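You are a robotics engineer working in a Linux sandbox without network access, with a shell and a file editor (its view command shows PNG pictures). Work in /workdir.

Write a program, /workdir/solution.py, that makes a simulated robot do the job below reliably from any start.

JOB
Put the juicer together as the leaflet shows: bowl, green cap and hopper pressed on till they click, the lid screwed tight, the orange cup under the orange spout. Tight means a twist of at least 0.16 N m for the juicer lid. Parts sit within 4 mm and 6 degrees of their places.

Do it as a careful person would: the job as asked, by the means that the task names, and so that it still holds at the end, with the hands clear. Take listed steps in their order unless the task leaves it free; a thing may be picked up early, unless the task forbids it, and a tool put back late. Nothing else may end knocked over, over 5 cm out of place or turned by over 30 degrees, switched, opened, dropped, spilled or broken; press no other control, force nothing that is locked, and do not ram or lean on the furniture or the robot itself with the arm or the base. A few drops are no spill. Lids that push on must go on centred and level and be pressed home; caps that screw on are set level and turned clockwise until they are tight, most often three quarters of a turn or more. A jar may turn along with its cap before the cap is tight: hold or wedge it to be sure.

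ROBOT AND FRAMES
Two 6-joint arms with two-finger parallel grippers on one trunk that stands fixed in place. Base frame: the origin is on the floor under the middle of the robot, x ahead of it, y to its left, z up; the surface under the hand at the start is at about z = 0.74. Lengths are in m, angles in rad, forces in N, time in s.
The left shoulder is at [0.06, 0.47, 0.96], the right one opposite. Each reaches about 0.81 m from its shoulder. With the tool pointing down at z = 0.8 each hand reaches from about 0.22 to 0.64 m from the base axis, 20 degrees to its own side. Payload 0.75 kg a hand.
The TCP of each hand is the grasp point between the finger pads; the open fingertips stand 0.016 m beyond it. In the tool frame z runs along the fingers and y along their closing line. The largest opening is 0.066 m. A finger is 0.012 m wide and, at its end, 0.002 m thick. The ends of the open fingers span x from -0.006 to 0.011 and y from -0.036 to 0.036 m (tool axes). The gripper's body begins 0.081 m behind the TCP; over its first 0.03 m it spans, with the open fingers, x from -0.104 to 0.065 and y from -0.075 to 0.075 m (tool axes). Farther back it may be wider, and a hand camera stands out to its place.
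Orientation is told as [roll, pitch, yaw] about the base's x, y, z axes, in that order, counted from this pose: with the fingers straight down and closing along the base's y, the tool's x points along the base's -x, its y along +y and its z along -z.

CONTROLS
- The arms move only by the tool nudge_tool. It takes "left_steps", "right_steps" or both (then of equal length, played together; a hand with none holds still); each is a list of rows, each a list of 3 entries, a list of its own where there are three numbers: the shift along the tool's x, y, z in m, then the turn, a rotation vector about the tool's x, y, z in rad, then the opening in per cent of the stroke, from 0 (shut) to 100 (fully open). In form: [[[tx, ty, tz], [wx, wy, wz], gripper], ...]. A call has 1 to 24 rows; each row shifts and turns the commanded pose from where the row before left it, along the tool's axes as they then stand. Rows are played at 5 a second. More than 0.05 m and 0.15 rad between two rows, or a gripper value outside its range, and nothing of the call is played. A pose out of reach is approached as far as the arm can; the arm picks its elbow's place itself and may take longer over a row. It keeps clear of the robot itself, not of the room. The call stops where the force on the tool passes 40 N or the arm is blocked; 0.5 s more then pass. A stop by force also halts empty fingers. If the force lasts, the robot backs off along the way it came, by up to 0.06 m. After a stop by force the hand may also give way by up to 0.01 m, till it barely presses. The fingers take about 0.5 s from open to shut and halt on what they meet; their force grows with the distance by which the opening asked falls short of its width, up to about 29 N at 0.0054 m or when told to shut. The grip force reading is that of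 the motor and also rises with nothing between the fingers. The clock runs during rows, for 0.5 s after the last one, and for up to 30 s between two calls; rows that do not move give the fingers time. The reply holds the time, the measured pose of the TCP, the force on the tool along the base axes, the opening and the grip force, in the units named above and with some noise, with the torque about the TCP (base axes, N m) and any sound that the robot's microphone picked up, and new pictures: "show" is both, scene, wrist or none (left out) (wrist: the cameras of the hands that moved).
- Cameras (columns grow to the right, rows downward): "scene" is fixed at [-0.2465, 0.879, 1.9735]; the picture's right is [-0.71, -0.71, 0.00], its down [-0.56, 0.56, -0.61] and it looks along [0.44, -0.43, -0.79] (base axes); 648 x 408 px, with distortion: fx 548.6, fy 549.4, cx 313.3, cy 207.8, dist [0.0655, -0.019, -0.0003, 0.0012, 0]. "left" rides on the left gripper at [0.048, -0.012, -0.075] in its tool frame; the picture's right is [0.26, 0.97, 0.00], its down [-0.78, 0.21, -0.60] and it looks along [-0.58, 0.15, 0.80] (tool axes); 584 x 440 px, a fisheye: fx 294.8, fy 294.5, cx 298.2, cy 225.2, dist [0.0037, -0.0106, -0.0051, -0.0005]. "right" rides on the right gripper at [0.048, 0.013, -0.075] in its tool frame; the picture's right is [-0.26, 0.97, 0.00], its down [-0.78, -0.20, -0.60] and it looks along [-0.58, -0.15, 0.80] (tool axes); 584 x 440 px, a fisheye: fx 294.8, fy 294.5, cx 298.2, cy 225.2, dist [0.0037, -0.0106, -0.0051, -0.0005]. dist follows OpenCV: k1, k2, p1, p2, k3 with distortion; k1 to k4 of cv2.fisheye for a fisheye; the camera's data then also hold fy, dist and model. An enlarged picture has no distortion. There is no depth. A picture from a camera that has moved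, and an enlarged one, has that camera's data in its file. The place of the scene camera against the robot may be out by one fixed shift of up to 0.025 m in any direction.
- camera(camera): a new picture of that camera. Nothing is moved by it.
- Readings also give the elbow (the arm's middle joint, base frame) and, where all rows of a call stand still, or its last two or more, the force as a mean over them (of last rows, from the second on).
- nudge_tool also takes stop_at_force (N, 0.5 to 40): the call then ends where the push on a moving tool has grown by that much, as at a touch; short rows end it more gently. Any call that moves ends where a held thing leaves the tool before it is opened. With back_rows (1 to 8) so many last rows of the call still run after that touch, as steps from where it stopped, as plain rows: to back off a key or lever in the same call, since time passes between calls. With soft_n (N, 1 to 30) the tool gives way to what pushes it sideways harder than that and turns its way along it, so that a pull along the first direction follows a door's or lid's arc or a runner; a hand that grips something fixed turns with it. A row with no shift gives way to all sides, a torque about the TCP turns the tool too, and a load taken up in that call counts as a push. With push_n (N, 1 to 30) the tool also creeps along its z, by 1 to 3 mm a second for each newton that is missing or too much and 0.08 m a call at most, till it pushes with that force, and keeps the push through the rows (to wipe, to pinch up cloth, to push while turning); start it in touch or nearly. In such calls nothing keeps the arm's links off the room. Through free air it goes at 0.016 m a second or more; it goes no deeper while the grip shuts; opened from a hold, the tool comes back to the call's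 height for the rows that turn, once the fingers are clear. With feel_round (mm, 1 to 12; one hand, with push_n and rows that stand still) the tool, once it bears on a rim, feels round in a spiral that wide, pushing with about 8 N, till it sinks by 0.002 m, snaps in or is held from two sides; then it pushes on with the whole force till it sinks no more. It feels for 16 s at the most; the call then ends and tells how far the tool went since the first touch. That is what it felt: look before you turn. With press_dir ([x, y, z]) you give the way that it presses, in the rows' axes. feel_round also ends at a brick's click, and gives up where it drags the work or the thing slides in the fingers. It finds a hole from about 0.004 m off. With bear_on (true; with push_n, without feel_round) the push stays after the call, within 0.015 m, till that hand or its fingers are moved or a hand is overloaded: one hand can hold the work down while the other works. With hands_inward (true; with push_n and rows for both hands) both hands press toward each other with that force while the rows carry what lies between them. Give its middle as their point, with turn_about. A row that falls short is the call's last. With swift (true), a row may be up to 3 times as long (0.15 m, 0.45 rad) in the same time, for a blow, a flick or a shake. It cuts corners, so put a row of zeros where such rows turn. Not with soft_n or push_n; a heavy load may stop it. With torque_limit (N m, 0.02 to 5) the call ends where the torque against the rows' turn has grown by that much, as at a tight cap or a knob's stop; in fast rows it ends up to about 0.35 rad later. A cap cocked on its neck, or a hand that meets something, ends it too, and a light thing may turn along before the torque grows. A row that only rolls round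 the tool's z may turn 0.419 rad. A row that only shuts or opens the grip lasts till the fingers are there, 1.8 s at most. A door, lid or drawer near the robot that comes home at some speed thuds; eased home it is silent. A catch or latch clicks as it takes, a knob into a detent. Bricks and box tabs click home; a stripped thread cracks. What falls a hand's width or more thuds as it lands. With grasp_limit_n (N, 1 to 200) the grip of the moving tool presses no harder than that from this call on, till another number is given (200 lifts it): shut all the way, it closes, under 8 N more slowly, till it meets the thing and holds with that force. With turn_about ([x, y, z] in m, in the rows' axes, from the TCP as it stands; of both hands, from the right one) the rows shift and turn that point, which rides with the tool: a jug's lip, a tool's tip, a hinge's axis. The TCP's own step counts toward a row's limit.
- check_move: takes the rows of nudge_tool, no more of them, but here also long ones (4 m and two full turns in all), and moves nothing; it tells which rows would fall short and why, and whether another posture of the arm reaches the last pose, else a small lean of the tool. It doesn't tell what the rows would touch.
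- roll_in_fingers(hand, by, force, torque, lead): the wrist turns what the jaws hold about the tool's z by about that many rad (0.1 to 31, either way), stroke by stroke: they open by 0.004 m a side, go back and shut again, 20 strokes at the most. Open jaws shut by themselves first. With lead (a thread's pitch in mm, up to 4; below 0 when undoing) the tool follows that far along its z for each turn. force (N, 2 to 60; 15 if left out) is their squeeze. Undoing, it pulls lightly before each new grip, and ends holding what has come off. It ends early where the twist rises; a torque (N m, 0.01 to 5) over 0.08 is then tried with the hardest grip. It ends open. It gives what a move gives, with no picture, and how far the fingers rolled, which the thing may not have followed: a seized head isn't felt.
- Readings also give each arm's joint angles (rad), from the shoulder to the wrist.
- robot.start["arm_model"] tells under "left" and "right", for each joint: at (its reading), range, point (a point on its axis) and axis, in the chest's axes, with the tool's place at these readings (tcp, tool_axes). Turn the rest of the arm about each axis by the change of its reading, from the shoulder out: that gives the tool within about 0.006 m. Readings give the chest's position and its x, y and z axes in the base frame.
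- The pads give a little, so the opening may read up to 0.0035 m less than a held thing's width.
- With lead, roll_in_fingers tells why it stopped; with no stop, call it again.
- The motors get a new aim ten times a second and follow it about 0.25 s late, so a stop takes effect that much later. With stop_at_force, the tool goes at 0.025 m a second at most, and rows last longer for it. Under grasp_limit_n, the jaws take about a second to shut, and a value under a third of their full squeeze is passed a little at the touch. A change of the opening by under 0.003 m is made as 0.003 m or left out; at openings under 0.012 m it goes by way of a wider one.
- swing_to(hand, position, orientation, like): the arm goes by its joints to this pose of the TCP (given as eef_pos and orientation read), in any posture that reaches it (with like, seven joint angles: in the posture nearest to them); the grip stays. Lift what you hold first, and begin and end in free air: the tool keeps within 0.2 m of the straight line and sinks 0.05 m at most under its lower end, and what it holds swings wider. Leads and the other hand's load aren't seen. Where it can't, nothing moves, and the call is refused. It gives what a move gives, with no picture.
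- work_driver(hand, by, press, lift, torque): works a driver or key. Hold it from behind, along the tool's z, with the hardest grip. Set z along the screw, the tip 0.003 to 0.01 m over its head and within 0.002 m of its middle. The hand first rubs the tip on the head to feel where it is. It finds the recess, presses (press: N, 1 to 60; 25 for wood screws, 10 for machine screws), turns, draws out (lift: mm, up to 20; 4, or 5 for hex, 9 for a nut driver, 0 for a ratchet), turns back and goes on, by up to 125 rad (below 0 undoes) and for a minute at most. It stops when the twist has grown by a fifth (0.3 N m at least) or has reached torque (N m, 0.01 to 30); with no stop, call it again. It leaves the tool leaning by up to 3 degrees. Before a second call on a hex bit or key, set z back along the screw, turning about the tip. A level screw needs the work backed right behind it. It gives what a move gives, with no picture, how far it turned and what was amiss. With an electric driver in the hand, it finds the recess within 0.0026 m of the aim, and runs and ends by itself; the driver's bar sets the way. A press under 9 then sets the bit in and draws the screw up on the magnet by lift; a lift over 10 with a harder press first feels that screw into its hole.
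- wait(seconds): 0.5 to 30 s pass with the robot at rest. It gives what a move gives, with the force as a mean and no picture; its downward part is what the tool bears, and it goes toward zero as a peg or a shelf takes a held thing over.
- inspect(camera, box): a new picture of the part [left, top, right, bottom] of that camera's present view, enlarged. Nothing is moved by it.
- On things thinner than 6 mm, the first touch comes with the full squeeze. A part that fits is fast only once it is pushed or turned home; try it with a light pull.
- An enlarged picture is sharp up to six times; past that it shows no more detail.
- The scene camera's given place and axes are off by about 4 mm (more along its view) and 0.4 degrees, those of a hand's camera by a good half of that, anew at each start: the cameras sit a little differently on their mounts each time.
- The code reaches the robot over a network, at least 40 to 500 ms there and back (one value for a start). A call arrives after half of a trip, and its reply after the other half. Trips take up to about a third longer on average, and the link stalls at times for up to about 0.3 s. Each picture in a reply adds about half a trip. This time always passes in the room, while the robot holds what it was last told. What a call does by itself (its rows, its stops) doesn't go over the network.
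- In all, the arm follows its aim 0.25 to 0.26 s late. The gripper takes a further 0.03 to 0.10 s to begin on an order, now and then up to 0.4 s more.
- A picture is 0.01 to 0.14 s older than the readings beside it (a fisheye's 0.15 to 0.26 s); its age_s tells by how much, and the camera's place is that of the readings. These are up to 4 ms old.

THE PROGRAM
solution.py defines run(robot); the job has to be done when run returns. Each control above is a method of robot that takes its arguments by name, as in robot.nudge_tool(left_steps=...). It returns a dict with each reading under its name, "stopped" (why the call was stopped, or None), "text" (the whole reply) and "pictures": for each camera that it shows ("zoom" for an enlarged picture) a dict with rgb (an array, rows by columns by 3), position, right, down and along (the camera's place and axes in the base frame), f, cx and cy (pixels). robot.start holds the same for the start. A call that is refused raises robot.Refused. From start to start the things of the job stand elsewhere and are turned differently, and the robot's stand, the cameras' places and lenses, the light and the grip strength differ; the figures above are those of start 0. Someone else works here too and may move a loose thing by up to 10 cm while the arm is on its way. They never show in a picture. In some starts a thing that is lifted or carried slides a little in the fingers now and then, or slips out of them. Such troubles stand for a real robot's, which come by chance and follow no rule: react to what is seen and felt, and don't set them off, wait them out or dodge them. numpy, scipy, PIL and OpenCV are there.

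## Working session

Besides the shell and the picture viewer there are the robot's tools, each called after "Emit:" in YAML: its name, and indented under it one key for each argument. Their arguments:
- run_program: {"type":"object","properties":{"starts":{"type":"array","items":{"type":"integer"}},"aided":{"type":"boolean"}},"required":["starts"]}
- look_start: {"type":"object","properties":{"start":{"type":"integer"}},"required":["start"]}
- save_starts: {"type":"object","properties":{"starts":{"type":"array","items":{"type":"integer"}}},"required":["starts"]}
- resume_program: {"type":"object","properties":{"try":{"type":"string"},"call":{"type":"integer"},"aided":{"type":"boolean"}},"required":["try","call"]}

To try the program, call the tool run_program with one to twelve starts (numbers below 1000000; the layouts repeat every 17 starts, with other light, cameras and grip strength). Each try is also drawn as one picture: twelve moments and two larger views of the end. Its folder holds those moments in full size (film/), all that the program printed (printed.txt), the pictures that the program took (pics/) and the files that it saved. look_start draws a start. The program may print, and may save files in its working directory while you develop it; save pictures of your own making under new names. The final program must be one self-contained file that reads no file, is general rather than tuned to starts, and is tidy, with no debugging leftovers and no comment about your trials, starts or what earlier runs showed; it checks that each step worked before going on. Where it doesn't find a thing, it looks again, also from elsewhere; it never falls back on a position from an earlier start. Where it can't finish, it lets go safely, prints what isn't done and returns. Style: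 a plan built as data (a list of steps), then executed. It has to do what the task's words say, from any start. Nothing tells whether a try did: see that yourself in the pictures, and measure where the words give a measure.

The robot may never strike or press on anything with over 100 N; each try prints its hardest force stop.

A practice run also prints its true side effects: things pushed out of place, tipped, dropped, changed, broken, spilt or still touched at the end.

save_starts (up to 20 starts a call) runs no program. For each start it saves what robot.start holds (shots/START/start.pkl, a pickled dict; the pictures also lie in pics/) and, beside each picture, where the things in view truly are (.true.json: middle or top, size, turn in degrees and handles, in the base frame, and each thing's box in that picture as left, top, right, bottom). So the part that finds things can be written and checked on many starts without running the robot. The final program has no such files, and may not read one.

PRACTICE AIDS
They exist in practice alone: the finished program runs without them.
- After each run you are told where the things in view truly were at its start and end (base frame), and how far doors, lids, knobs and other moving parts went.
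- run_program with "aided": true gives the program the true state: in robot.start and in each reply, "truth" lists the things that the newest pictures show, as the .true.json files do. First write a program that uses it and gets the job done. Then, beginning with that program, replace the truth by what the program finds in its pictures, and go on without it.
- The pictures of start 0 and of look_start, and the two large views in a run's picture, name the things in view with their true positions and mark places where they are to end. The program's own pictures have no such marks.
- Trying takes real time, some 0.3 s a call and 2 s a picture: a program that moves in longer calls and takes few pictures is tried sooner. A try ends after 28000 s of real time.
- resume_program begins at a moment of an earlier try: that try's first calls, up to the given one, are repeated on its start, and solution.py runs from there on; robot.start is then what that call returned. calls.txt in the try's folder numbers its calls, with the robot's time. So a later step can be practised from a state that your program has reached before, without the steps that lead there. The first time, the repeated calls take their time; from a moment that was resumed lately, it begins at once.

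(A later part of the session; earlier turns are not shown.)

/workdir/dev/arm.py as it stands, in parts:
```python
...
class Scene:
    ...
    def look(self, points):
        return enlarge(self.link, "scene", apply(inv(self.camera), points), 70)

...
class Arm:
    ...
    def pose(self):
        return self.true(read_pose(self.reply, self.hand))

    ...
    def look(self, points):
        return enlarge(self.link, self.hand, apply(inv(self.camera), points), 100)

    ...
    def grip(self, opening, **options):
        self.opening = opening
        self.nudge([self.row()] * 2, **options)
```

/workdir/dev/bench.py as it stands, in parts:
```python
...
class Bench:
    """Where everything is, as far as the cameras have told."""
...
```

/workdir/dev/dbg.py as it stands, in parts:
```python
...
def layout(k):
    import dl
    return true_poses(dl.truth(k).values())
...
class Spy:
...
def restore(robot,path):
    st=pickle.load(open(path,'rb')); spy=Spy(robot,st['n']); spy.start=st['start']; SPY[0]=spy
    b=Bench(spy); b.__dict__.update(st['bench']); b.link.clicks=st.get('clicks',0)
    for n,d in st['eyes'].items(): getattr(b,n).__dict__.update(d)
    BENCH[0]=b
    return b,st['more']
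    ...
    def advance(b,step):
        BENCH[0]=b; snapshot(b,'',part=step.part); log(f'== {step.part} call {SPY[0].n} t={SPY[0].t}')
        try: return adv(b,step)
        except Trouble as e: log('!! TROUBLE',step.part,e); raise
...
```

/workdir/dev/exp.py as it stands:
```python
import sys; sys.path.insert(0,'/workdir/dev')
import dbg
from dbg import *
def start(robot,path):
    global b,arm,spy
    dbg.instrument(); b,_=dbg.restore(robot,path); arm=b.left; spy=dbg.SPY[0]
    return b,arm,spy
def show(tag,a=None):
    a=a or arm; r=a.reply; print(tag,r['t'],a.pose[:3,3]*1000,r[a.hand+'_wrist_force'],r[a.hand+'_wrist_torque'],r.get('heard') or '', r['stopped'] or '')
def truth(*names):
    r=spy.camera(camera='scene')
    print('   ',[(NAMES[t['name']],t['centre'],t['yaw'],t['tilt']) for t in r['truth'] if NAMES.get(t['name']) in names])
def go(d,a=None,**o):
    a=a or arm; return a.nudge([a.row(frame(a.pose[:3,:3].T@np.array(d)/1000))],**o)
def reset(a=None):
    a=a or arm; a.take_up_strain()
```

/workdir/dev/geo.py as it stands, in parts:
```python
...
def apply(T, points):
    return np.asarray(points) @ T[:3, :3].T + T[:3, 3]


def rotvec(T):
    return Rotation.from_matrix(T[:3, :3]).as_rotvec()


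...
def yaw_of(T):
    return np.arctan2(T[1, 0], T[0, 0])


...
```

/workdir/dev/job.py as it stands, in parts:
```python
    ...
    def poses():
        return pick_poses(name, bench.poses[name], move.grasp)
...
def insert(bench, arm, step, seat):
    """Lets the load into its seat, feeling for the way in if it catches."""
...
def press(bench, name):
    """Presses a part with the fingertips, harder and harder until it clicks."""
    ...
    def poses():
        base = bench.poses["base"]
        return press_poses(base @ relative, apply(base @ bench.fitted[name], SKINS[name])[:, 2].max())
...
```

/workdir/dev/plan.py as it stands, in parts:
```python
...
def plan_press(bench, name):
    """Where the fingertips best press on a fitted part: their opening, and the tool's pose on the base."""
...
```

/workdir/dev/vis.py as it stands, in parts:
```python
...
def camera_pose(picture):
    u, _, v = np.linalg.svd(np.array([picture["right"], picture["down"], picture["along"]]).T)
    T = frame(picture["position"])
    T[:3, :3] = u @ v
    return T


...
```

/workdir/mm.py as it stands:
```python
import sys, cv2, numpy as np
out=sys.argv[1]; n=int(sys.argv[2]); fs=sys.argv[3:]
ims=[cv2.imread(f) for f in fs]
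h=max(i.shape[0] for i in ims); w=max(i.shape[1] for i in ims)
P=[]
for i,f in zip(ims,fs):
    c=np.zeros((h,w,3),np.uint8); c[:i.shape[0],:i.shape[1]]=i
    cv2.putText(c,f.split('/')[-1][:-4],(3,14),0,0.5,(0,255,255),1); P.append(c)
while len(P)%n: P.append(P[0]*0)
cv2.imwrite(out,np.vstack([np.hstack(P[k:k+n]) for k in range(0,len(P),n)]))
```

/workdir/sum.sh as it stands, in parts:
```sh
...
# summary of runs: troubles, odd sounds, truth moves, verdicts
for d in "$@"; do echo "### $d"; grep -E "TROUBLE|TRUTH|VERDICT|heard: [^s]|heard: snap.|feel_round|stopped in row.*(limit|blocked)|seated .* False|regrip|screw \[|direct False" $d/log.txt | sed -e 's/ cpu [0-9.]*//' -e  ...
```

```bash
cd /workdir/runs; for r in 028_start1 028_start2 028_start4; do echo $r; grep -E "REL" $r/log.txt | sed -e 's/ cpu [0-9.]*//' -e 's/ t=[0-9.]*//' | cut -c1-150; done; sed -n '/== cap call 1[5-9]/,$p' 028_start4/log.txt | grep -v "^   \[[0-9]*\] \(sight\|check_hold\|scan\) [a-z ]* 0\.[5-9]" | cut -c1-170 | head -70
```

```text
028_start1
  offer [61] REL juice cup est [ 1.  -0.3 11.4] true [ 1.9 -0.2  9. ] err [-0.9 -0.   2.4] tilt 1
  misfit [63] 1.0 REL juice cup est [-0.1 -0.2  1. ] true [1.9 0.8 0. ] err [-2. -1.  1.] tilt 0
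  offer [107] REL pulp cup est [ 0.4 -0.2 10.2] true [ 1.1  0.2 10. ] err [-0.8 -0.5  0.2] tilt 0
  misfit [109] 0.4 REL pulp cup est [ 0.9 -0.5  0.4] true [1.1 0.2 0. ] err [-0.2 -0.7  0.4] tilt 0
  offer [131] REL bowl est [ 0.6  0.7 35.1] true [-0.3  1.3 31.8] err [ 1.  -0.6  3.3] tilt 1
  misfit [133] 0.6 REL bowl est [0.5 0.5 1.3] true [0.7 1.3 0.8] err [-0.2 -0.8  0.5] tilt 0
  offer [170] REL cap est [-0.1 -0.  13.9] true [-0.1  0.9 14. ] err [ 0.  -0.9 -0.1] tilt 0
  misfit [172] 0.9 REL cap est [ 0.5 -0.5  1.3] true [ 0.9 -0.1  1. ] err [-0.3 -0.4  0.3] tilt 1
  offer [206] REL wiper est [ 0.6 -0.6 60.7] true [-0.   0.  58.7] err [ 0.6 -0.6  2. ] tilt 1
  misfit [208] 0.3 REL wiper est [1.3 0.9 0.3] true [ 1.   1.  -0.3] err [ 0.3 -0.1  0.6] tilt 0
  offer [230] REL strainer est [ 0.7  1.6 29.7] true [ 2.   2.  27.7] err [-1.3 -0.4  2. ] tilt 0
  misfit [232] 2.3 REL strainer est [-0.2  0.   2.2] true [ 2.   2.  -1.3] err [-2.2 -2.   3.5] tilt 2
  offer [259] REL auger est [ 0.6 -0.4 27.6] true [ 3.  2. 25.] err [-2.4 -2.4  2.6] tilt 2
  misfit [261] 1.0 REL auger est [-0.8 -1.1  2.1] true [ 3.  1. -1.] err [-3.8 -2.1  3.1] tilt 3
  offer [286] REL lid est [-0.3 -0.3 12.7] true [ 1.  -0.  12.8] err [-1.3 -0.3 -0.1] tilt 1
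  misfit [288] 0.5 REL lid est [-1.  -0.4  2.3] true [ 0.  -0.   2.8] err [-1.  -0.4 -0.5] tilt 0
  offer [340] REL hopper est [ 0.2  0.1 16.9] true [ 0.   1.  16.8] err [ 0.2 -0.9  0.1] tilt 0
  misfit [342] 1.4 REL hopper est [ 0.3 -0.8  1.5] true [ 1.   0.  -0.2] err [-0.7 -0.8  1.7] tilt 1
  offer [375] REL pusher est [-1.3  0.6 42.5] true [-1.   0.  41.8] err [-0.3  0.6  0.7] tilt 0
  misfit [377] 0.2 REL pusher est [-0.9  1.   0.9] true [-1.   1.  -0.2] err [ 0.1 -0.   1.1] tilt 0
028_start2
  offer [78] REL juice cup est [ 1.7  1.3 11.6] true [ 3.1  1.1 11. ] err [-1.4  0.2  0.6] tilt 0
  misfit [80] 0.4 REL juice cup est [1.3 0.7 0.8] true [3.1 0.1 0. ] err [-1.7  0.6  0.8] tilt 0
  offer [130] REL pulp cup est [-1.6  0.2 10. ] true [-1.5 -0.1  9. ] err [-0.1  0.3  1. ] tilt 1
  misfit [132] 0.8 REL pulp cup est [-0.7  0.4  0.7] true [-0.5 -1.1 -0. ] err [-0.2  1.5  0.7] tilt 0
  offer [159] REL bowl est [-1.1  0.6 32.9] true [-1.5  0.  32.8] err [0.4 0.6 0.1] tilt 0
  misfit [161] 0.4 REL bowl est [0.5 0.4 1.6] true [-0.5  0.   0.8] err [1.  0.4 0.8] tilt 0
  offer [197] REL cap est [-1.6  2.4  9.8] true [-0.7  2.   9. ] err [-0.9  0.4  0.8] tilt 0
  misfit [199] 0.6 REL cap est [-0.   0.7  2.4] true [ 0.3 -0.   1. ] err [-0.3  0.7  1.4] tilt 1
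  offer [233] REL wiper est [-0.   1.3 60.6] true [ 0.   1.  59.7] err [-0.   0.3  0.9] tilt 0
  misfit [235] 0.3 REL wiper est [2.3 0.7 1.5] true [ 2.  -1.  -0.3] err [0.3 1.7 1.8] tilt 0
  offer [284] REL strainer est [-0.8 -0.9 29.6] true [-1.  -1.  27.7] err [0.2 0.1 1.9] tilt 0
  misfit [286] 0.9 REL strainer est [2.1 0.5 1.8] true [ 2.  -1.  -1.3] err [0.1 1.5 3.1] tilt 1
  offer [338] REL auger est [ 0.8 -1.4 30.5] true [ 3. -2. 27.] err [-2.2  0.6  3.5] tilt 1
  misfit [340] 1.3 REL auger est [-1.2  1.1  3.6] true [ 2. -1.  0.] err [-3.2  2.1  3.6] tilt 2
  misfit [342] 1.7 REL auger est [-1.4  1.7  3.7] true [ 1. -1. -1.] err [-2.4  2.7  4.7] tilt 3
  offer [357] REL auger est [-1.4  0.7 23. ] true [ 0. -0. 19.] err [-1.4  0.7  4. ] tilt 1
  misfit [359] 0.1 REL auger est [0.4 0.7 2.9] true [ 2. -0.  0.] err [-1.6  0.7  2.9] tilt 1
  offer [382] REL lid est [ 0.1  0.  17.7] true [-0.  -2.  16.8] err [0.1 2.  0.9] tilt 1
  misfit [384] 0.7 REL lid est [-0.5  1.1  3.2] true [-0.   0.   2.8] err [-0.5  1.1  0.4] tilt 0
  offer [438] REL hopper est [ 1.1  1.2 16.8] true [ 1.   1.  16.8] err [0.1 0.2 0. ] tilt 0
  misfit [440] 0.7 REL hopper est [ 0.9  0.5 11.3] true [ 1.  -0.   9.8] err [-0.1  0.5  1.5] tilt 1
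  misfit [442] 0.6 REL hopper est [0.4 0.2 1.7] true [-0.  -0.   0.8] err [0.4 0.2 0.9] tilt 1
  offer [476] REL pusher est [ 0.6 -0.3 47.1] true [ 1.  -1.  46.8] err [-0.4  0.7  0.3] tilt 0
  misfit [478] 0.5 REL pusher est [1.4 0.5 0.7] true [ 1.  -1.  -0.2] err [0.4 1.5 0.9] tilt 0
028_start4
  offer [46] REL juice cup est [-1.4  1.6 11. ] true [ 0.1  2.1 11. ] err [-1.5 -0.5 -0. ] tilt 0
  misfit [48] 0.1 REL juice cup est [ 0.9 -0.   0.4] true [ 2.1  0.1 -0. ] err [-1.2 -0.1  0.4] tilt 0
  offer [75] REL pulp cup est [-1.   0.4 10.7] true [ 0.1 -0.1 10. ] err [-1.1  0.5  0.7] tilt 0
  misfit [77] 0.8 REL pulp cup est [0.4 0.8 0.1] true [ 2.1 -1.1  0. ] err [-1.7  1.9  0.1] tilt 0
  offer [105] REL bowl est [ 0.4  0.1 35.3] true [-0.5  0.  33.8] err [0.9 0.1 1.5] tilt 1
  misfit [107] 0.5 REL bowl est [-0.1  0.3  1.7] true [-0.5  0.   0.8] err [0.4 0.3 0.9] tilt 1
  offer [163] REL cap est [-0.   0.4 13.8] true [ 0.5  1.  13. ] err [-0.5 -0.6  0.8] tilt 0
  misfit [165] 0.3 REL cap est [ 0.6 -0.2  1.6] true [ 0.5 -0.   1. ] err [ 0.1 -0.2  0.6] tilt 0
== cap call 153 t=232.2
  plan_route [153 t=232.2] cpu 0.1 left cost 0.53 direct True tilt 13 target [462.4 208.  863. ]
   [156] check_hold cap 0.46 n=288 d=[ 1.7 -0.7 -0.7] [-0.1 -4.7  0. ]
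  offer [163 t=245.3] cpu 1.1 REL cap est [-0.   0.4 13.8] true [ 0.5  1.  13. ] err [-0.5 -0.6  0.8] tilt 0
  lower [164 t=247.9] cpu 0.0 0.9 F [-1.4  0.9  7.5] w 0.0213
  misfit [165 t=247.9] cpu 0.2 0.3 REL cap est [ 0.6 -0.2  1.6] true [ 0.5 -0.   1. ] err [ 0.1 -0.2  0.6] tilt 0
== cap call 167 t=252.1
    push 8 z 901.8 F [ 4.6 -4.6  8.1] q5 0.68 Tz 0.03
    push 15 z 901.6 F [ 1.9 -3.4 16.3] q5 0.68 Tz 0.03
    push 22 z 901.4 F [-1.5  0.4 23.4] q5 0.68 Tz 0.06
    push 28 z 901.3 F [-5.6  1.3 31.6] q5 0.67 Tz 0.11
    push 30 z 901.3 F [-7.1  1.9 32.3] q5 0.67 Tz 0.08
  press [179 t=269.9] cpu 0.6 cap clicks 1
    push 8 z 855.7 F [-0.1  0.4 15.9] q5 2.32 Tz 0.06
    push 15 z 855.7 F [-0.1  1.6 17.6] q5 2.31 Tz 0.07
    push 22 z 855.2 F [-5.9  3.2 26.6] q5 2.31 Tz 0.08
    push 28 z 855.1 F [-7.3  3.7 31.8] q5 2.31 Tz 0.17
    push 30 z 855.1 F [-9.3  3.3 33.6] q5 2.31 Tz 0.17
  press [191 t=289.4] cpu 0.9 bowl clicks 1
!! TROUBLE cap a part did not click
== cap call 191 t=289.4
    push 8 z 900.9 F [ 3.1 -4.5 15.3] q5 0.69 Tz 0.04
    push 15 z 900.9 F [ 3.5 -3.8 17.1] q5 0.69 Tz 0.04
    push 22 z 901.0 F [ 2.4 -3.1 22.2] q5 0.69 Tz 0.04
    push 28 z 901.0 F [-0.7 -1.9 31.9] q5 0.69 Tz 0.07
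    push 30 z 901.1 F [-2.6 -1.4 33.2] q5 0.69 Tz 0.07
  press [205 t=309.5] cpu 0.6 cap clicks 1
    push 8 z 855.7 F [ 0.8 -0.7 15.9] q5 2.36 Tz 0.1
    push 15 z 855.7 F [-0.1 -1.4 18.1] q5 2.35 Tz 0.16
    push 22 z 855.5 F [-5.4 -0.2 27.8] q5 2.35 Tz 0.23
    push 28 z 855.5 F [-8.6  2.6 31.1] q5 2.35 Tz 0.26
    push 30 z 855.3 F [-10.    2.7  31.5] q5 2.34 Tz 0.21
  press [219 t=331.1] cpu 0.9 bowl clicks 1
!! TROUBLE cap a part did not click
== cap call 219 t=331.1
    push 8 z 900.7 F [ 4.3 -4.3 13.9] q5 0.69 Tz 0.0
    push 15 z 900.6 F [ 4.4 -4.7 17.6] q5 0.69 Tz 0.03
    push 22 z 900.6 F [ 1.8 -2.7 22.8] q5 0.69 Tz 0.09
    push 28 z 900.5 F [-1.7 -1.1 29.8] q5 0.69 Tz 0.06
    push 30 z 900.5 F [-2.5 -1.4 32.7] q5 0.69 Tz 0.06
  press [233 t=351.0] cpu 0.7 cap clicks 1
    push 8 z 855.6 F [-2.2  0.7 15.8] q5 2.31 Tz 0.06
    push 15 z 855.5 F [-2.8  2.1 18.1] q5 2.32 Tz 0.13
    push 22 z 855.3 F [-7.6  3.4 28. ] q5 2.31 Tz 0.17
    push 28 z 855.1 F [-10.4   4.4  30.7] q5 2.31 Tz 0.21
    push 30 z 855.1 F [-11.5   5.   31.5] q5 2.31 Tz 0.22
  press [247 t=372.8] cpu 0.9 bowl clicks 1
!! TROUBLE cap a part did not click
== cap call 247 t=372.8
    push 8 z 901.0 F [ 1.6 -3.4 12.9] q5 0.69 Tz 0.01
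    push 15 z 900.9 F [ 4.3 -4.4 18.8] q5 0.69 Tz 0.02
   [257 t=387.0] {'push_n': 22} heard: snap
    push 22 z 900.2 F [-1.3 -0.8 23.4] q5 0.69 Tz 0.06
  press [259 t=389.3] cpu 0.7 cap clicks 2
== cap call 259 t=389.3
   [260] seated cap 0.81 n=111 d=[0.1 0.  1.2] [0.2 0.5 0. ]
  seated [260 t=389.3] cpu 0.4 True [0.863, 0.885]
== wiper call 260 t=389.3
  plan_route [260 t=389.3] cpu 1.4 left cost 1.01 direct True tilt 0 target [465.  299.5 840.3]
  pick [275 t=411.3] cpu 0.9 w 0.0038 f 33.1
== wiper call 275 t=411.3
  plan_route [275 t=411.3] cpu 0.1 left cost 0.36 direct True tilt 0 target [465.  299.5 840.3]
!! TROUBLE wiper there is no free way for the left arm
== wiper call 277 t=413.0
  plan_route [277 t=413.0] cpu 0.1 left cost 0.36 direct True tilt 0 target [465.  299.5 840.3]
!! TROUBLE wiper there is no free way for the left arm
== wiper call 279 t=414.7
  plan_route [279 t=414.7] cpu 0.1 left cost 0.36 direct True tilt 0 target [465.  299.5 840.3]
!! TROUBLE wiper there is no free way for the left arm
== wiper call 281 t=416.4
```

```bash
cd /workdir; ls runs/028_start4/s | tr '\n' ' '; cat > solution.py <<'E'
import sys; sys.path.insert(0,'/workdir/dev')
from exp import *
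def run(robot):
    b,arm,spy=start(robot,'/workdir/runs/028_start4/s/167.pkl')
    b.link.clicks=1
    o,rel=plan_press(b,'cap'); print('tilt',np.degrees(rotvec(inv(DOWN)@rel)), np.degrees(np.arccos(-rel[2,2])))
    p=A.Arm.push
    def push(s,f,rows,**k):
        r=p(s,f,rows,**k); show(f'push {f}'); 
        print('   tip on cap',apply(inv(b.poses['base']@b.fitted['cap'])@s.pose,TIP)*1000, 'tool x in base',s.pose[:3,0]); truth('cap','bowl')
        if f in(8,22):
            v=s.look(apply(s.pose,[(x,y,z) for x in(-.02,.02) for y in (-.02,.02) for z in (0,0.04)])); cv2.imwrite(f'w{f}.png',v.rgb[...,::-1])
        return r
    A.Arm.push=push
    J.press(b,'cap')
E
```

```text
000.pkl 021.pkl 024.pkl 033.pkl 050.pkl 051.pkl 063.pkl 079.pkl 080.pkl 093.pkl 109.pkl 121.pkl 122.pkl 133.pkl 139.pkl 153.pkl 167.pkl 191.pkl 219.pkl 247.pkl 259.pkl 260.pkl 275.pkl 277.pkl 279.pkl 281.pkl 283.pkl 285.pkl 
```

Emit:
resume_program:
  try: "028_start4"
  call: 167
  aided: true

```text
start 4: the program ran to its end; ended at 273 s after 21 calls; force stops 0; side effects: none; picture: runs/029_start4/film.png
truly, at the start (base frame, m): juicer base middle [0.465, 0.301, 0.802], turned -90.0 degrees; juice cup middle [0.313, 0.404, 0.779], turned 40.0 degrees; pulp cup middle [0.277, -0.057, 0.779], turned -163.0 degrees; wiper frame middle [0.515, 0.7, 0.775], turned 141.0 degrees; juicer strainer middle [0.627, 0.056, 0.782], turned 97.0 degrees; juicer auger middle [0.351, 0.046, 0.787], turned -48.0 degrees; food pusher middle [0.485, 0.084, 0.786], turned 74.0 degrees; juicer bowl middle [0.3, 0.626, 0.77], turned 93.0 degrees; drip stop cap middle [0.44, -0.178, 0.751], turned -28.0 degrees; juicer lid middle [0.525, 0.544, 0.792], turned -90.0 degrees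; juicer hopper middle [0.626, -0.091, 0.758], turned 43.0 degrees
truly, at the end (base frame, m): juicer base middle [0.465, 0.301, 0.802], turned -90.0 degrees; juice cup middle [0.467, 0.183, 0.791], turned -20.0 degrees; pulp cup middle [0.466, 0.418, 0.791], turned -134.0 degrees; wiper frame middle [0.515, 0.7, 0.775], turned 141.0 degrees; juicer strainer middle [0.627, 0.056, 0.782], turned 97.0 degrees; juicer auger middle [0.351, 0.046, 0.787], turned -48.0 degrees; food pusher middle [0.485, 0.084, 0.786], turned 74.0 degrees; juicer bowl middle [0.477, 0.298, 0.865], turned -90.0 degrees; drip stop cap middle [0.465, 0.209, 0.876], turned 167.0 degrees; juicer lid middle [0.525, 0.544, 0.792], turned -90.0 degrees; juicer hopper middle [0.626, -0.091, 0.758], turned 43.0 degrees; juicer leaflet middle [0.766, 0.364, 0.873], turned -92.0 degrees
tilt [  1.6  11.9 -14.9] 12.000000000000139
push 8 263.1 [467.9 200.4 901.7] [6.6, -7.1, 9.0] [0.15, 0.17, -0.02]  
   tip on cap [-2.  2. 24.] tool x in base [-0.2  1.   0.2]
    [('bowl', [0.477, 0.298, 0.865], -90.0, 0), ('cap', [0.465, 0.209, 0.876], 168.0, 5)]
push 15 264.8 [468.  199.4 901.1] [4.2, -4.5, 14.2] [0.2, 0.34, 0.01]  
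   tip on cap [-1.9  3.2 23.4] tool x in base [-0.3  1.   0.2]
    [('bowl', [0.477, 0.298, 0.865], -90.0, 0), ('cap', [0.465, 0.208, 0.876], 169.0, 8)]
push 22 266.3 [468.6 199.  901.4] [-1.3, 0.2, 23.0] [0.28, 0.46, 0.02]  
   tip on cap [-2.6  3.8 23.6] tool x in base [-0.3  1.   0.2]
    [('bowl', [0.477, 0.298, 0.865], -90.0, 0), ('cap', [0.465, 0.208, 0.876], 169.0, 10)]
push 28 268.2 [468.7 199.2 901.3] [-4.0, 2.4, 30.6] [0.38, 0.61, 0.1]  
   tip on cap [-2.8  3.7 23.5] tool x in base [-0.3  1.   0.2]
    [('bowl', [0.477, 0.298, 0.865], -90.0, 0), ('cap', [0.466, 0.208, 0.876], 170.0, 10)]
push 30 270.6 [468.8 199.2 901.3] [-5.7, 2.3, 31.9] [0.36, 0.59, 0.08]  
   tip on cap [-2.9  3.8 23.5] tool x in base [-0.3  1.   0.2]
    [('bowl', [0.477, 0.298, 0.865], -90.0, 0), ('cap', [0.466, 0.208, 0.876], 170.0, 10)]
```

```bash
cd /workdir; cat > solution.py <<'E'
import sys; sys.path.insert(0,'/workdir/dev')
from exp import *
def run(robot):
    b,arm,spy=start(robot,'/workdir/runs/028_start4/s/153.pkl')
    b.link.clicks=1
    lg=J.let_go
    def let_go(a):
        a.grip(0,grasp_limit_n=200); show('grip'); print(a.width); truth('cap')
        for f,n in ((8,4),(12,4),(16,4),(20,4),(24,4),(28,4)):
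            if b.link.clicks==1: a.push(f,n); show(f'push {f}'); truth('cap')
        return lg(a)
    J.let_go=let_go
    J.advance(b,PLAN[3]); truth('cap')
E
```

```text
(no output)
```

Emit:
resume_program:
  try: "028_start4"
  call: 153
  aided: true

```text
start 4: the program ran to its end; ended at 261 s after 26 calls; force stops 0; side effects: none; picture: runs/030_start4/film.png
truly, at the start (base frame, m): juicer base middle [0.465, 0.301, 0.802], turned -90.0 degrees; juice cup middle [0.313, 0.404, 0.779], turned 40.0 degrees; pulp cup middle [0.277, -0.057, 0.779], turned -163.0 degrees; wiper frame middle [0.515, 0.7, 0.775], turned 141.0 degrees; juicer strainer middle [0.627, 0.056, 0.782], turned 97.0 degrees; juicer auger middle [0.351, 0.046, 0.787], turned -48.0 degrees; food pusher middle [0.485, 0.084, 0.786], turned 74.0 degrees; juicer bowl middle [0.3, 0.626, 0.77], turned 93.0 degrees; drip stop cap middle [0.44, -0.178, 0.751], turned -28.0 degrees; juicer lid middle [0.525, 0.544, 0.792], turned -90.0 degrees; juicer hopper middle [0.626, -0.091, 0.758], turned 43.0 degrees
truly, at the end (base frame, m): juicer base middle [0.465, 0.301, 0.802], turned -90.0 degrees; juice cup middle [0.467, 0.183, 0.791], turned -20.0 degrees; pulp cup middle [0.466, 0.418, 0.791], turned -134.0 degrees; wiper frame middle [0.515, 0.7, 0.775], turned 141.0 degrees; juicer strainer middle [0.627, 0.056, 0.782], turned 97.0 degrees; juicer auger middle [0.351, 0.046, 0.787], turned -48.0 degrees; food pusher middle [0.485, 0.084, 0.786], turned 74.0 degrees; juicer bowl middle [0.477, 0.298, 0.865], turned -90.0 degrees; drip stop cap middle [0.465, 0.209, 0.874], turned 168.0 degrees; juicer lid middle [0.525, 0.544, 0.792], turned -90.0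 degrees; juicer hopper middle [0.626, -0.091, 0.758], turned 43.0 degrees; juicer leaflet middle [0.766, 0.364, 0.873], turned -92.0 degrees
grip 252.8 [462.6 202.6 886.1] [-3.8, 3.4, 6.9] [-0.09, -0.07, -0.05]  
0.0206
    [('cap', [0.465, 0.208, 0.876], 168.0, 5)]
push 8 254.3 [462.6 202.6 886. ] [-1.5, 1.6, 10.0] [0.15, 0.28, 0.05]  
    [('cap', [0.465, 0.208, 0.876], 168.0, 5)]
push 12 255.8 [462.8 202.5 885.7] [-2.5, 1.9, 13.7] [0.22, 0.3, 0.06]  
    [('cap', [0.465, 0.208, 0.875], 168.0, 5)]
push 16 257.5 [462.7 202.5 884.6] [-3.9, 2.0, 19.0] [0.26, 0.51, 0.12] snap 
    [('cap', [0.465, 0.209, 0.875], 168.0, 3)]
    [('cap', [0.465, 0.209, 0.874], 168.0, 0)]
```

```bash
cd /workdir/dev; cat > off.py <<'E'
import dbg,pickle,time
from dbg import *
class R: 
    Refused=Exception
    def __init__(s,k=None): s.start=pickle.load(open(f'/workdir/shots/{k}/start.pkl','rb')) if k is not None else None
def load(run,n):
    return dbg.restore(R(),f'/workdir/runs/{run}/s/{n:03d}.pkl')[0]
E
cat > _a.py <<'E'
from off import *
b=load('028_start0',54) if os.path.exists('/workdir/runs/028_start0/s/054.pkl') else None
print(os.listdir('/workdir/runs/028_start0/s'))
E
OMP_NUM_THREADS=1 python _a.py; grep -v "^   \[[0-9]*\] \(sight\|check_hold\) [a-z ]* 0\.[5-9]" ../runs/028_start0/log.txt | cut -c1-250 | head -40
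```

```text
['027.pkl', '039.pkl', '000.pkl', '024.pkl', '054.pkl', '053.pkl']
== juice cup call 0 t=0
   [4] scan base 0.62 n=1676 d=[ 8.1 -4.2  0.9] [-0.  -0.1 -2.6]
   [5] scan base 0.68 n=1572 d=[-8.1  4.3  0.9] [ 0.   0.1 -2.6]
   [6] scan juice cup 0.59 n=302 d=[-12.1   2.1  -0.5] [-0.   0.1 -0. ]
   [7] scan pulp cup 0.55 n=279 d=[-5.2 23.8 -8.5] [0.2 0.1 0.1]
   [8] scan pulp cup 0.52 n=279 d=[-27.   -3.4  -7.3] [ 0.1  0.2 -0.1]
   [9] scan pulp cup 0.18 n=365 d=[-6.  -0.7 -2.2] [ 0.   0.1 -0. ]
   [10] scan pulp cup 0.17 n=355 d=[5.  4.9 0.8] [-0. -0.  0.]
   [11] scan bowl 0.78 n=1124 d=[ 6.   1.3 -0.3] [-0.  -0.1 -0.6]
   [12] scan cap 0.89 n=90 d=[-1.8  0.3 -1. ] [ 0.  0. -0.]
   [13] scan wiper 0.81 n=983 d=[-3.3 -1.6 -0.9] [-0.1  0.  -0. ]
   [14] scan strainer 0.84 n=507 d=[-6.   3.8  4.1] [-0.1 -0.  -0. ]
   [15] scan auger 0.76 n=236 d=[  3.1 -14.1   8.6] [-0.2 -0.1 -0. ]
   [16] scan lid 0.76 n=1229 d=[-2.5  6.4 -1. ] [-0.   0.1  0. ]
   [17] scan hopper 0.89 n=490 d=[1.2 1.7 0.4] [-0.  0.  0.]
   [18] scan pusher 0.60 n=263 d=[-4.3  1.6 -0.3] [-0.   0.1 -0. ]
   [19] scan pusher 0.31 n=63 d=[-16.6   5.3  -4.3] [ 0.1  0.1 -0. ]
   [20] scan leaflet 0.30 n=398 d=[ 4.4 -3.1  0.5] [-0. -0.  0.]
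   [21] scan leaflet -0.09 n=470 d=[13.7  8.9 -4. ] [  0.1  -0.  -57. ]
   [22] scan leaflet 0.29 n=578 d=[ 3.2 -8.   0.9] [-0.1 -0.1 21. ]
   [23] scan leaflet 0.30 n=578 d=[-9.7 -1.8  0.8] [-0.1 -0.  20.6]
   [24] scan leaflet 0.88 n=130 d=[ 0.1 -4.1  0.3] [-0.   0.  -0.2]
  scan [24 t=8.1] cpu 10.6 missing [] base [-9, -12] -1d juic [-6, -13] pulp [242, 34] bowl [-7, -10] 0d cap [-8, -15] wipe [-8, -10] stra [-11, -9] auge [-15, -4] lid [-7, -12] hopp [-10, -13] push [-8, -14]
== juice cup call 24 t=8.1
   [26] calibrate tips 0.51 n=493 d=[ 0.1 -0.9 -0.2] [-0.1 -0.   0.1]
   [27] anchor base 0.71 n=1101 d=[13.8  9.   0.3] [-0.3 -1.1  0.2]
   [27] anchor base 0.61 n=1106 d=[-13.8  -9.    0.4] [0.3 1.1 0.2]
  anchor [27 t=27.3] cpu 0.9 base [-2, -3] -0d juic [1, -4] pulp [249, 42] bowl [0, -1] 0d cap [-1, -6] wipe [-1, -2] stra [-4, 0] auge [-8, 5] lid [0, -4] hopp [-3, -4] push [-1, -5] leaf [-296, 831] -95d
== juice cup call 27 t=27.3
  plan_route [27 t=27.3] cpu 0.1 left cost 0.22 direct True tilt 12 target [574.7 197.4 752. ]
  pick [39 t=43.5] cpu 0.6 w 0.0571 f 29.0
== juice cup call 39 t=43.5
  plan_route [39 t=43.5] cpu 0.0 left cost 0.01 direct True tilt 12 target [574.7 197.4 752. ]
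  offer [49 t=55.6] cpu 0.9 REL juice cup est [ 1.1  0.3 11.7] true [ 1.   0.2 11. ] err [0.1 0.1 0.7] tilt 1
  lower [50 t=58.0] cpu 0.0 0.7 F [-3.2  1.7 11.4] w 0.0569
  misfit [51 t=58.0] cpu 0.2 1.5 REL juice cup est [0.6 0.5 0.8] true [2.  0.2 0. ] err [-1.4  0.3  0.8] tilt 1
== juice cup call 53 t=62.9
   [54] seated juice cup 0.77 n=186 d=[-0.1  0.5  0.6] [ 1.   0.7 -0. ]
  seated [54 t=62.9] cpu 0.3 True [0.752, 0.83]
== pulp cup call 54 t=62.9
```

```bash
cd /workdir/runs/028_start0; ls pics | head -8; python ../../mm.py /workdir/v/a.jpg 2 pics/003_zoom.png o/007_scan_pulpcup.jpg o/020_scan_leaflet.jpg o/024_scan_leaflet.jpg
```

```text
000_left.json
000_left.png
000_right.json
000_right.png
000_scene.json
000_scene.png
004_zoom.json
004_zoom.png[ WARN:0@0.007] global loadsave.cpp:275 findDecoder imread_('pics/003_zoom.png'): can't open/read file: check file path/integrity
Traceback (most recent call last):
  File "/workdir/runs/028_start0/../../mm.py", line 4, in <module>
    h=max(i.shape[0] for i in ims); w=max(i.shape[1] for i in ims)
  File "/workdir/runs/028_start0/../../mm.py", line 4, in <genexpr>
    h=max(i.shape[0] for i in ims); w=max(i.shape[1] for i in ims)
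          ^^^^^^^
AttributeError: 'NoneType' object has no attribute 'shape'
```

View /workdir/v/a.jpg

```text
The path /workdir/v/a.jpg does not exist. Please provide a valid path.
```

```bash
cd /workdir/runs/028_start0; python ../../mm.py /workdir/v/a.jpg 2 pics/004_zoom.png o/007_scan_pulpcup.jpg o/020_scan_leaflet.jpg o/024_scan_leaflet.jpg; head -5 calls.txt
```

```text
1 4.9 s nudge_tool
2 8.1 s nudge_tool
3 8.3 s inspect
4 11.3 s inspect
5 11.8 s inspect
```

View /workdir/v/a.jpg

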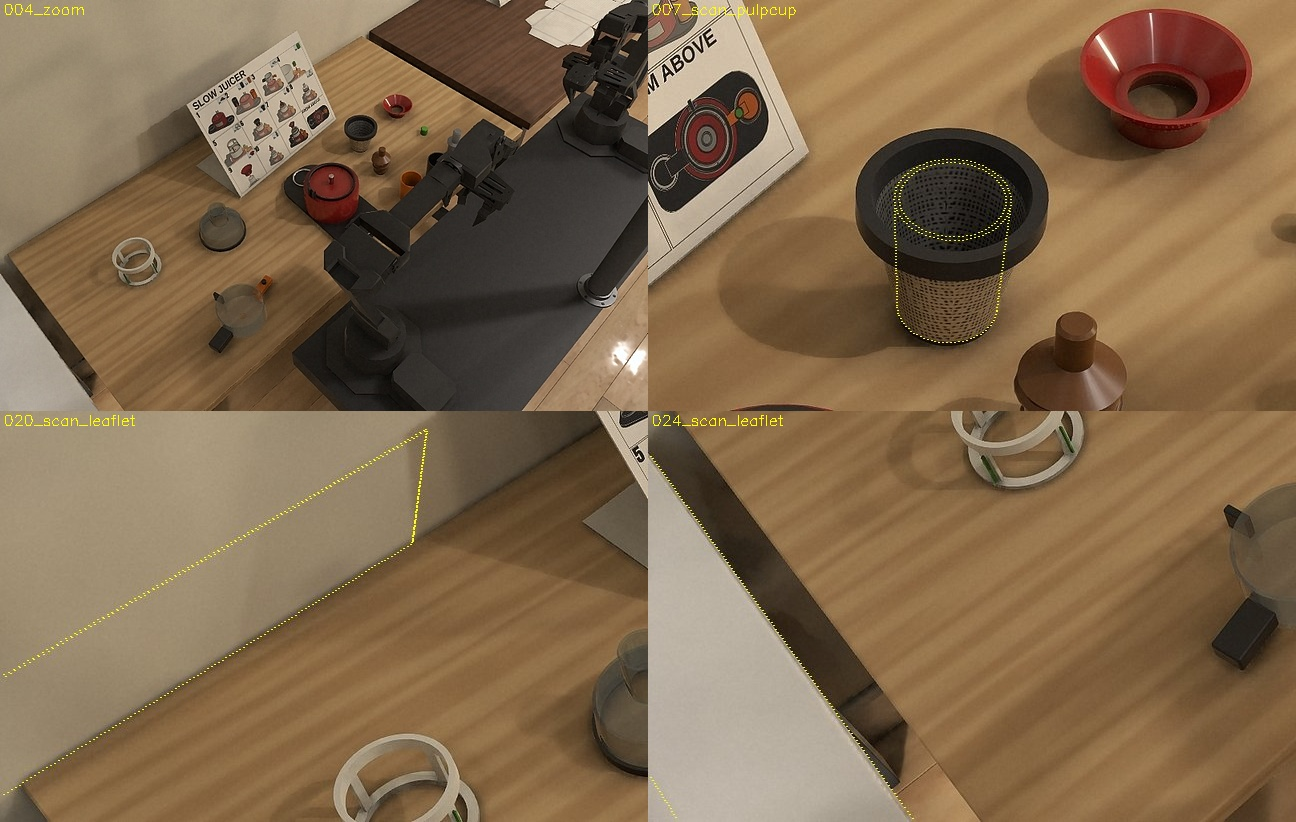

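```bash
cd /workdir/dev; cat > _a.py <<'E'
from off import *
b=Bench(R(0)); print(np.round(b.left.linkage.limits,2).tolist(), b.left.linkage.upper,b.left.linkage.fore,b.left.linkage.hand,b.left.linkage.crank)
p=b.link.start['pictures']['scene']
def ground(p,u,z):
    x=cv2.undistortPoints(np.array([[u]],float),np.array([[p['f'],0,p['cx']],[0,p['f'],p['cy']],[0,0,1]]),np.array(p['dist']))[0,0]
    T=camera_pose(p); d=T[:3,:3]@np.r_[x,1]; return T[:3,3]+d*(z-T[2,3])/d[2]
print(ground(p,(598,290),0.835)*1000)
for k in range(17):
    L=layout(k); s=R(k).start; print(k,'leaf',L['leaflet'][:2,3]*1000,int(np.degrees(yaw_of(L['leaflet']))),'rel base',(L['leaflet']-L['base'])[:2,3]*1000,'cam',np.array(s['pictures']['scene']['position'])*1000,'minx',min(T[0,3] for T in L.values())*1000,'y',min(T[1,3] for T in L.values())*1000,max(T[1,3] for T in L.values())*1000)
E
OMP_NUM_THREADS=1 python _a.py; python ../mm.py ../v/a.jpg 3 ../shots/{1,2,5,8,12,14}/pics/000_scene.png; python -c "
import cv2; i=cv2.imread('/workdir/v/a.jpg'); cv2.imwrite('/workdir/v/a.jpg',cv2.resize(i,None,fx=.7,fy=.7,interpolation=cv2.INTER_AREA))"
```

```text
[[-3.05, 3.05], [-1.82, 1.22], [0.03, 3.11], [-3.05, 3.05], [-1.83, 2.2], [-3.05, 3.05]] 0.30590307288420626 0.2999483455530302 0.19973054348296357 0.19595388224721794
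[-255.3  -42.7  835. ]Traceback (most recent call last):
  File "/workdir/dev/_a.py", line 9, in <module>
    L=layout(k); s=R(k).start; print(k,'leaf',L['leaflet'][:2,3]*1000,int(np.degrees(yaw_of(L['leaflet']))),'rel base',(L['leaflet']-L['base'])[:2,3]*1000,'cam',np.array(s['pictures']['scene']['position'])*1000,'minx',min(T[0,3] for T in L.values())*1000,'y',min(T[1,3] for T in L.values())*1000,max(T[1,3] for T in L.values())*1000)
                                              ~^^^^^^^^^^^
KeyError: 'leaflet'
```

View /workdir/v/a.jpg

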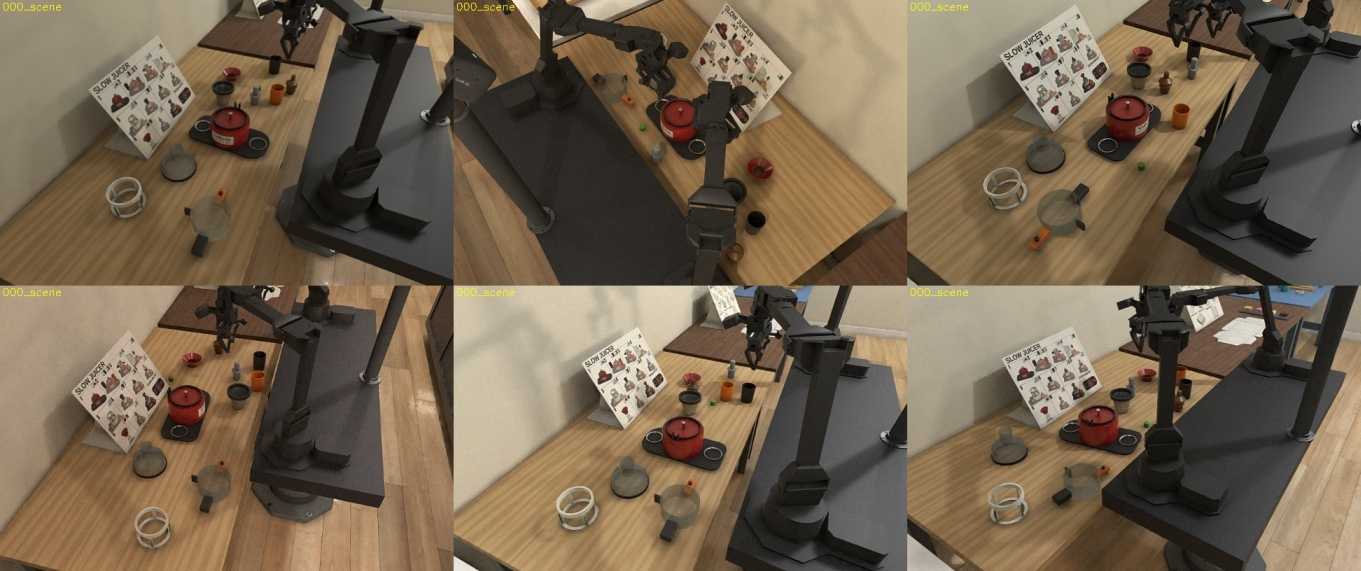

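```bash
cd /workdir/dev; cat t_find2.py; python - <<'E'
import pickle
S=pickle.load(open('/workdir/v/scenes.pkl','rb')); print(type(S),len(S)); s=S[0] if isinstance(S,list) else list(S.values())[0]; print(type(s), s.keys() if isinstance(s,dict) else [type(x) for x in s])
E
cat > _a.py <<'E'
from off import *
for k in range(17):
    L=layout(k); s=R(k).start; lf=L.get('leaflet',np.eye(4)); print(k,'leaf',lf[:2,3]*1000,int(np.degrees(yaw_of(lf))),'rel base',(lf-L['base'])[:2,3]*1000,'cam',np.array(s['pictures']['scene']['position'])*1000,'hands',np.array(s['left_eef_pos'])*1000,np.array(s['right_eef_pos'])*1000)
E
OMP_NUM_THREADS=1 python _a.py
```

```text
import pickle, time, sys, dbg, vis
from bench import *
S=pickle.load(open('/workdir/v/scenes.pkl','rb'))
np.set_printoptions(precision=2)
for s in S:
    if s['score']<0.65 and s['start']!=24 or (s['k']==1 and s['start'] not in (23,24,26)) or (s['k']==0 and s['start'] in (23,24,26)): continue
    p=dict(s['pic']); v=View(p); cam=v.pose; t=time.time(); maps=paint_maps(v,cam); row=[]
    p['rgb']=cv2.resize(p['rgb'],None,fx=2,fy=2,interpolation=cv2.INTER_CUBIC); p['f']*=2; p['cx']=p['cx']*2+.5; p['cy']=p['cy']*2+.5; z=View(p); eye=inv(cam)
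    for n,T in s['poses'].items():
        if n=='leaflet': continue
        keyed=n in('base','bowl')
        c=likely_places(v,cam,maps,SHAPES[n],[turn(a) for a in np.arange(24)*np.pi/12] if keyed else [np.eye(4)],0.012 if keyed else 0.004 if n=='cap' else 0.007)
        picked=[]
        for sc,P in c:
            if len(picked)<5 and all(np.linalg.norm((P-Q)[:3,3])>0.025 or abs(yaw_of(inv(P)@Q))>0.5 for _,Q in picked): picked.append((sc,P))
        good=[];bad=[]
        for k,(sc,P) in enumerate(picked):
            cov=carried(doubt(P,(0.008,0.008,0.008),(0.005,0.005,0.13*keyed)),eye)
            f=vis.fit(z,[(SHAPES[n],np.eye(4))],eye@P,cov); W=cam@f.pose
            ok=np.linalg.norm((W-T)[:2,3])<0.035 and (not keyed or abs(yaw_of(inv(W)@T))<0.2)
            (good if ok else bad).append((f.score*sc,f.score,k))
        g=max(good,default=(0,0,9)); b=max(bad,default=(0,0,9))
        row.append(f"{n[:4]} {g[1]*100:.0f}#{g[2]}/{b[1]*100:.0f}"+('!' if b[0]>g[0] else ''))
    print(s['start'],' '.join(row),round(time.time()-t,1))
<class 'list'> 22
<class 'dict'> dict_keys(['start', 'k', 'pic', 'cam', 'score', 'poses', 'q'])
0 leaf [0. 0.] 0 rel base [-459. -206.] cam [-246.5  879.  1973.5] hands [346.2 691.8 978.2] [ 302.9 -184.1 1094.6]
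1 leaf [0. 0.] 0 rel base [-468. -276.] cam [ 191.6 1007.8 1493.7] hands [ 316.8  158.4 1075.8] [ 319.9 -151.4 1029.9]
2 leaf [0. 0.] 0 rel base [-397. -100.] cam [-104.7 -610.5 2013.8] hands [ 279.2   79.5 1066.9] [ 304.3 -181.9 1109.8]
3 leaf [0. 0.] 0 rel base [-346. -349.] cam [  52.3 1107.7 1598.8] hands [ 328.6  329.5 1067.5] [ 288.5  -29.9 1067.9]
4 leaf [0. 0.] 0 rel base [-465. -301.] cam [ 156.8  953.8 1672.6] hands [ 303.9  182.3 1096.7] [339.7 -98.3 988.2]
5 leaf [0. 0.] 0 rel base [-478. -297.] cam [  62.8 1005.6 1543.5] hands [ 335.2  251.3 1114. ] [343.7 -84.8 987.6]
6 leaf [743. 151.] -98 rel base [348. -53.] cam [  66.3 1027.6 1471.3] hands [334.1 116.2 989.7] [ 310.7 -169.8 1057.1]
7 leaf [0. 0.] 0 rel base [-447. -200.] cam [ 205.6  923.8 1433. ] hands [ 264.   120.5 1072.4] [ 312.7 -166.3 1083.9]
8 leaf [0. 0.] 0 rel base [-501. -302.] cam [  64.7 1390.5 1809.5] hands [ 337.5  247.6 1072.4] [ 285.6  -48.8 1065.9]
9 leaf [0. 0.] 0 rel base [-482. -207.] cam [-102.7  639.5 1739.6] hands [334.3 705.9 977.8] [ 322.6 -145.8 1017.1]
10 leaf [0. 0.] 0 rel base [-449. -167.] cam [ -22.1 -806.8 1838.5] hands [343.8  83.5 987.5] [ 386.5 -304.5 1046. ]
11 leaf [767. 276.] -94 rel base [294. -35.] cam [ -36.5 1099.1 1472.1] hands [ 428.3  278.9 1030.3] [ 329.9 -129.1 1044. ]
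12 leaf [0. 0.] 0 rel base [-451. -240.] cam [ 146.9  977.9 1482.4] hands [ 272.6   97.9 1067.8] [ 297.1 -192.9 1108.7]
13 leaf [0. 0.] 0 rel base [-446. -296.] cam [-151.3 1045.7 1461.5] hands [ 354.1  307.1 1108.3] [ 281.   -74.1 1068.2]
14 leaf [0. 0.] 0 rel base [-430. -301.] cam [-340.8 1223.  1597.6] hands [ 294.1  199.  1108.4] [344.2 -81.8 988.4]
15 leaf [704. 139.] -89 rel base [356.  33.] cam [-490.7 -739.8 1582.7] hands [354.2   1.1 987.2] [ 400.  -363.9 1021.7]
16 leaf [678. 334.] -88 rel base [241. 131.] cam [-268.5 1246.5 1721.9] hands [331.5 124.  988.7] [ 332.4 -121.5 1026.2]
```

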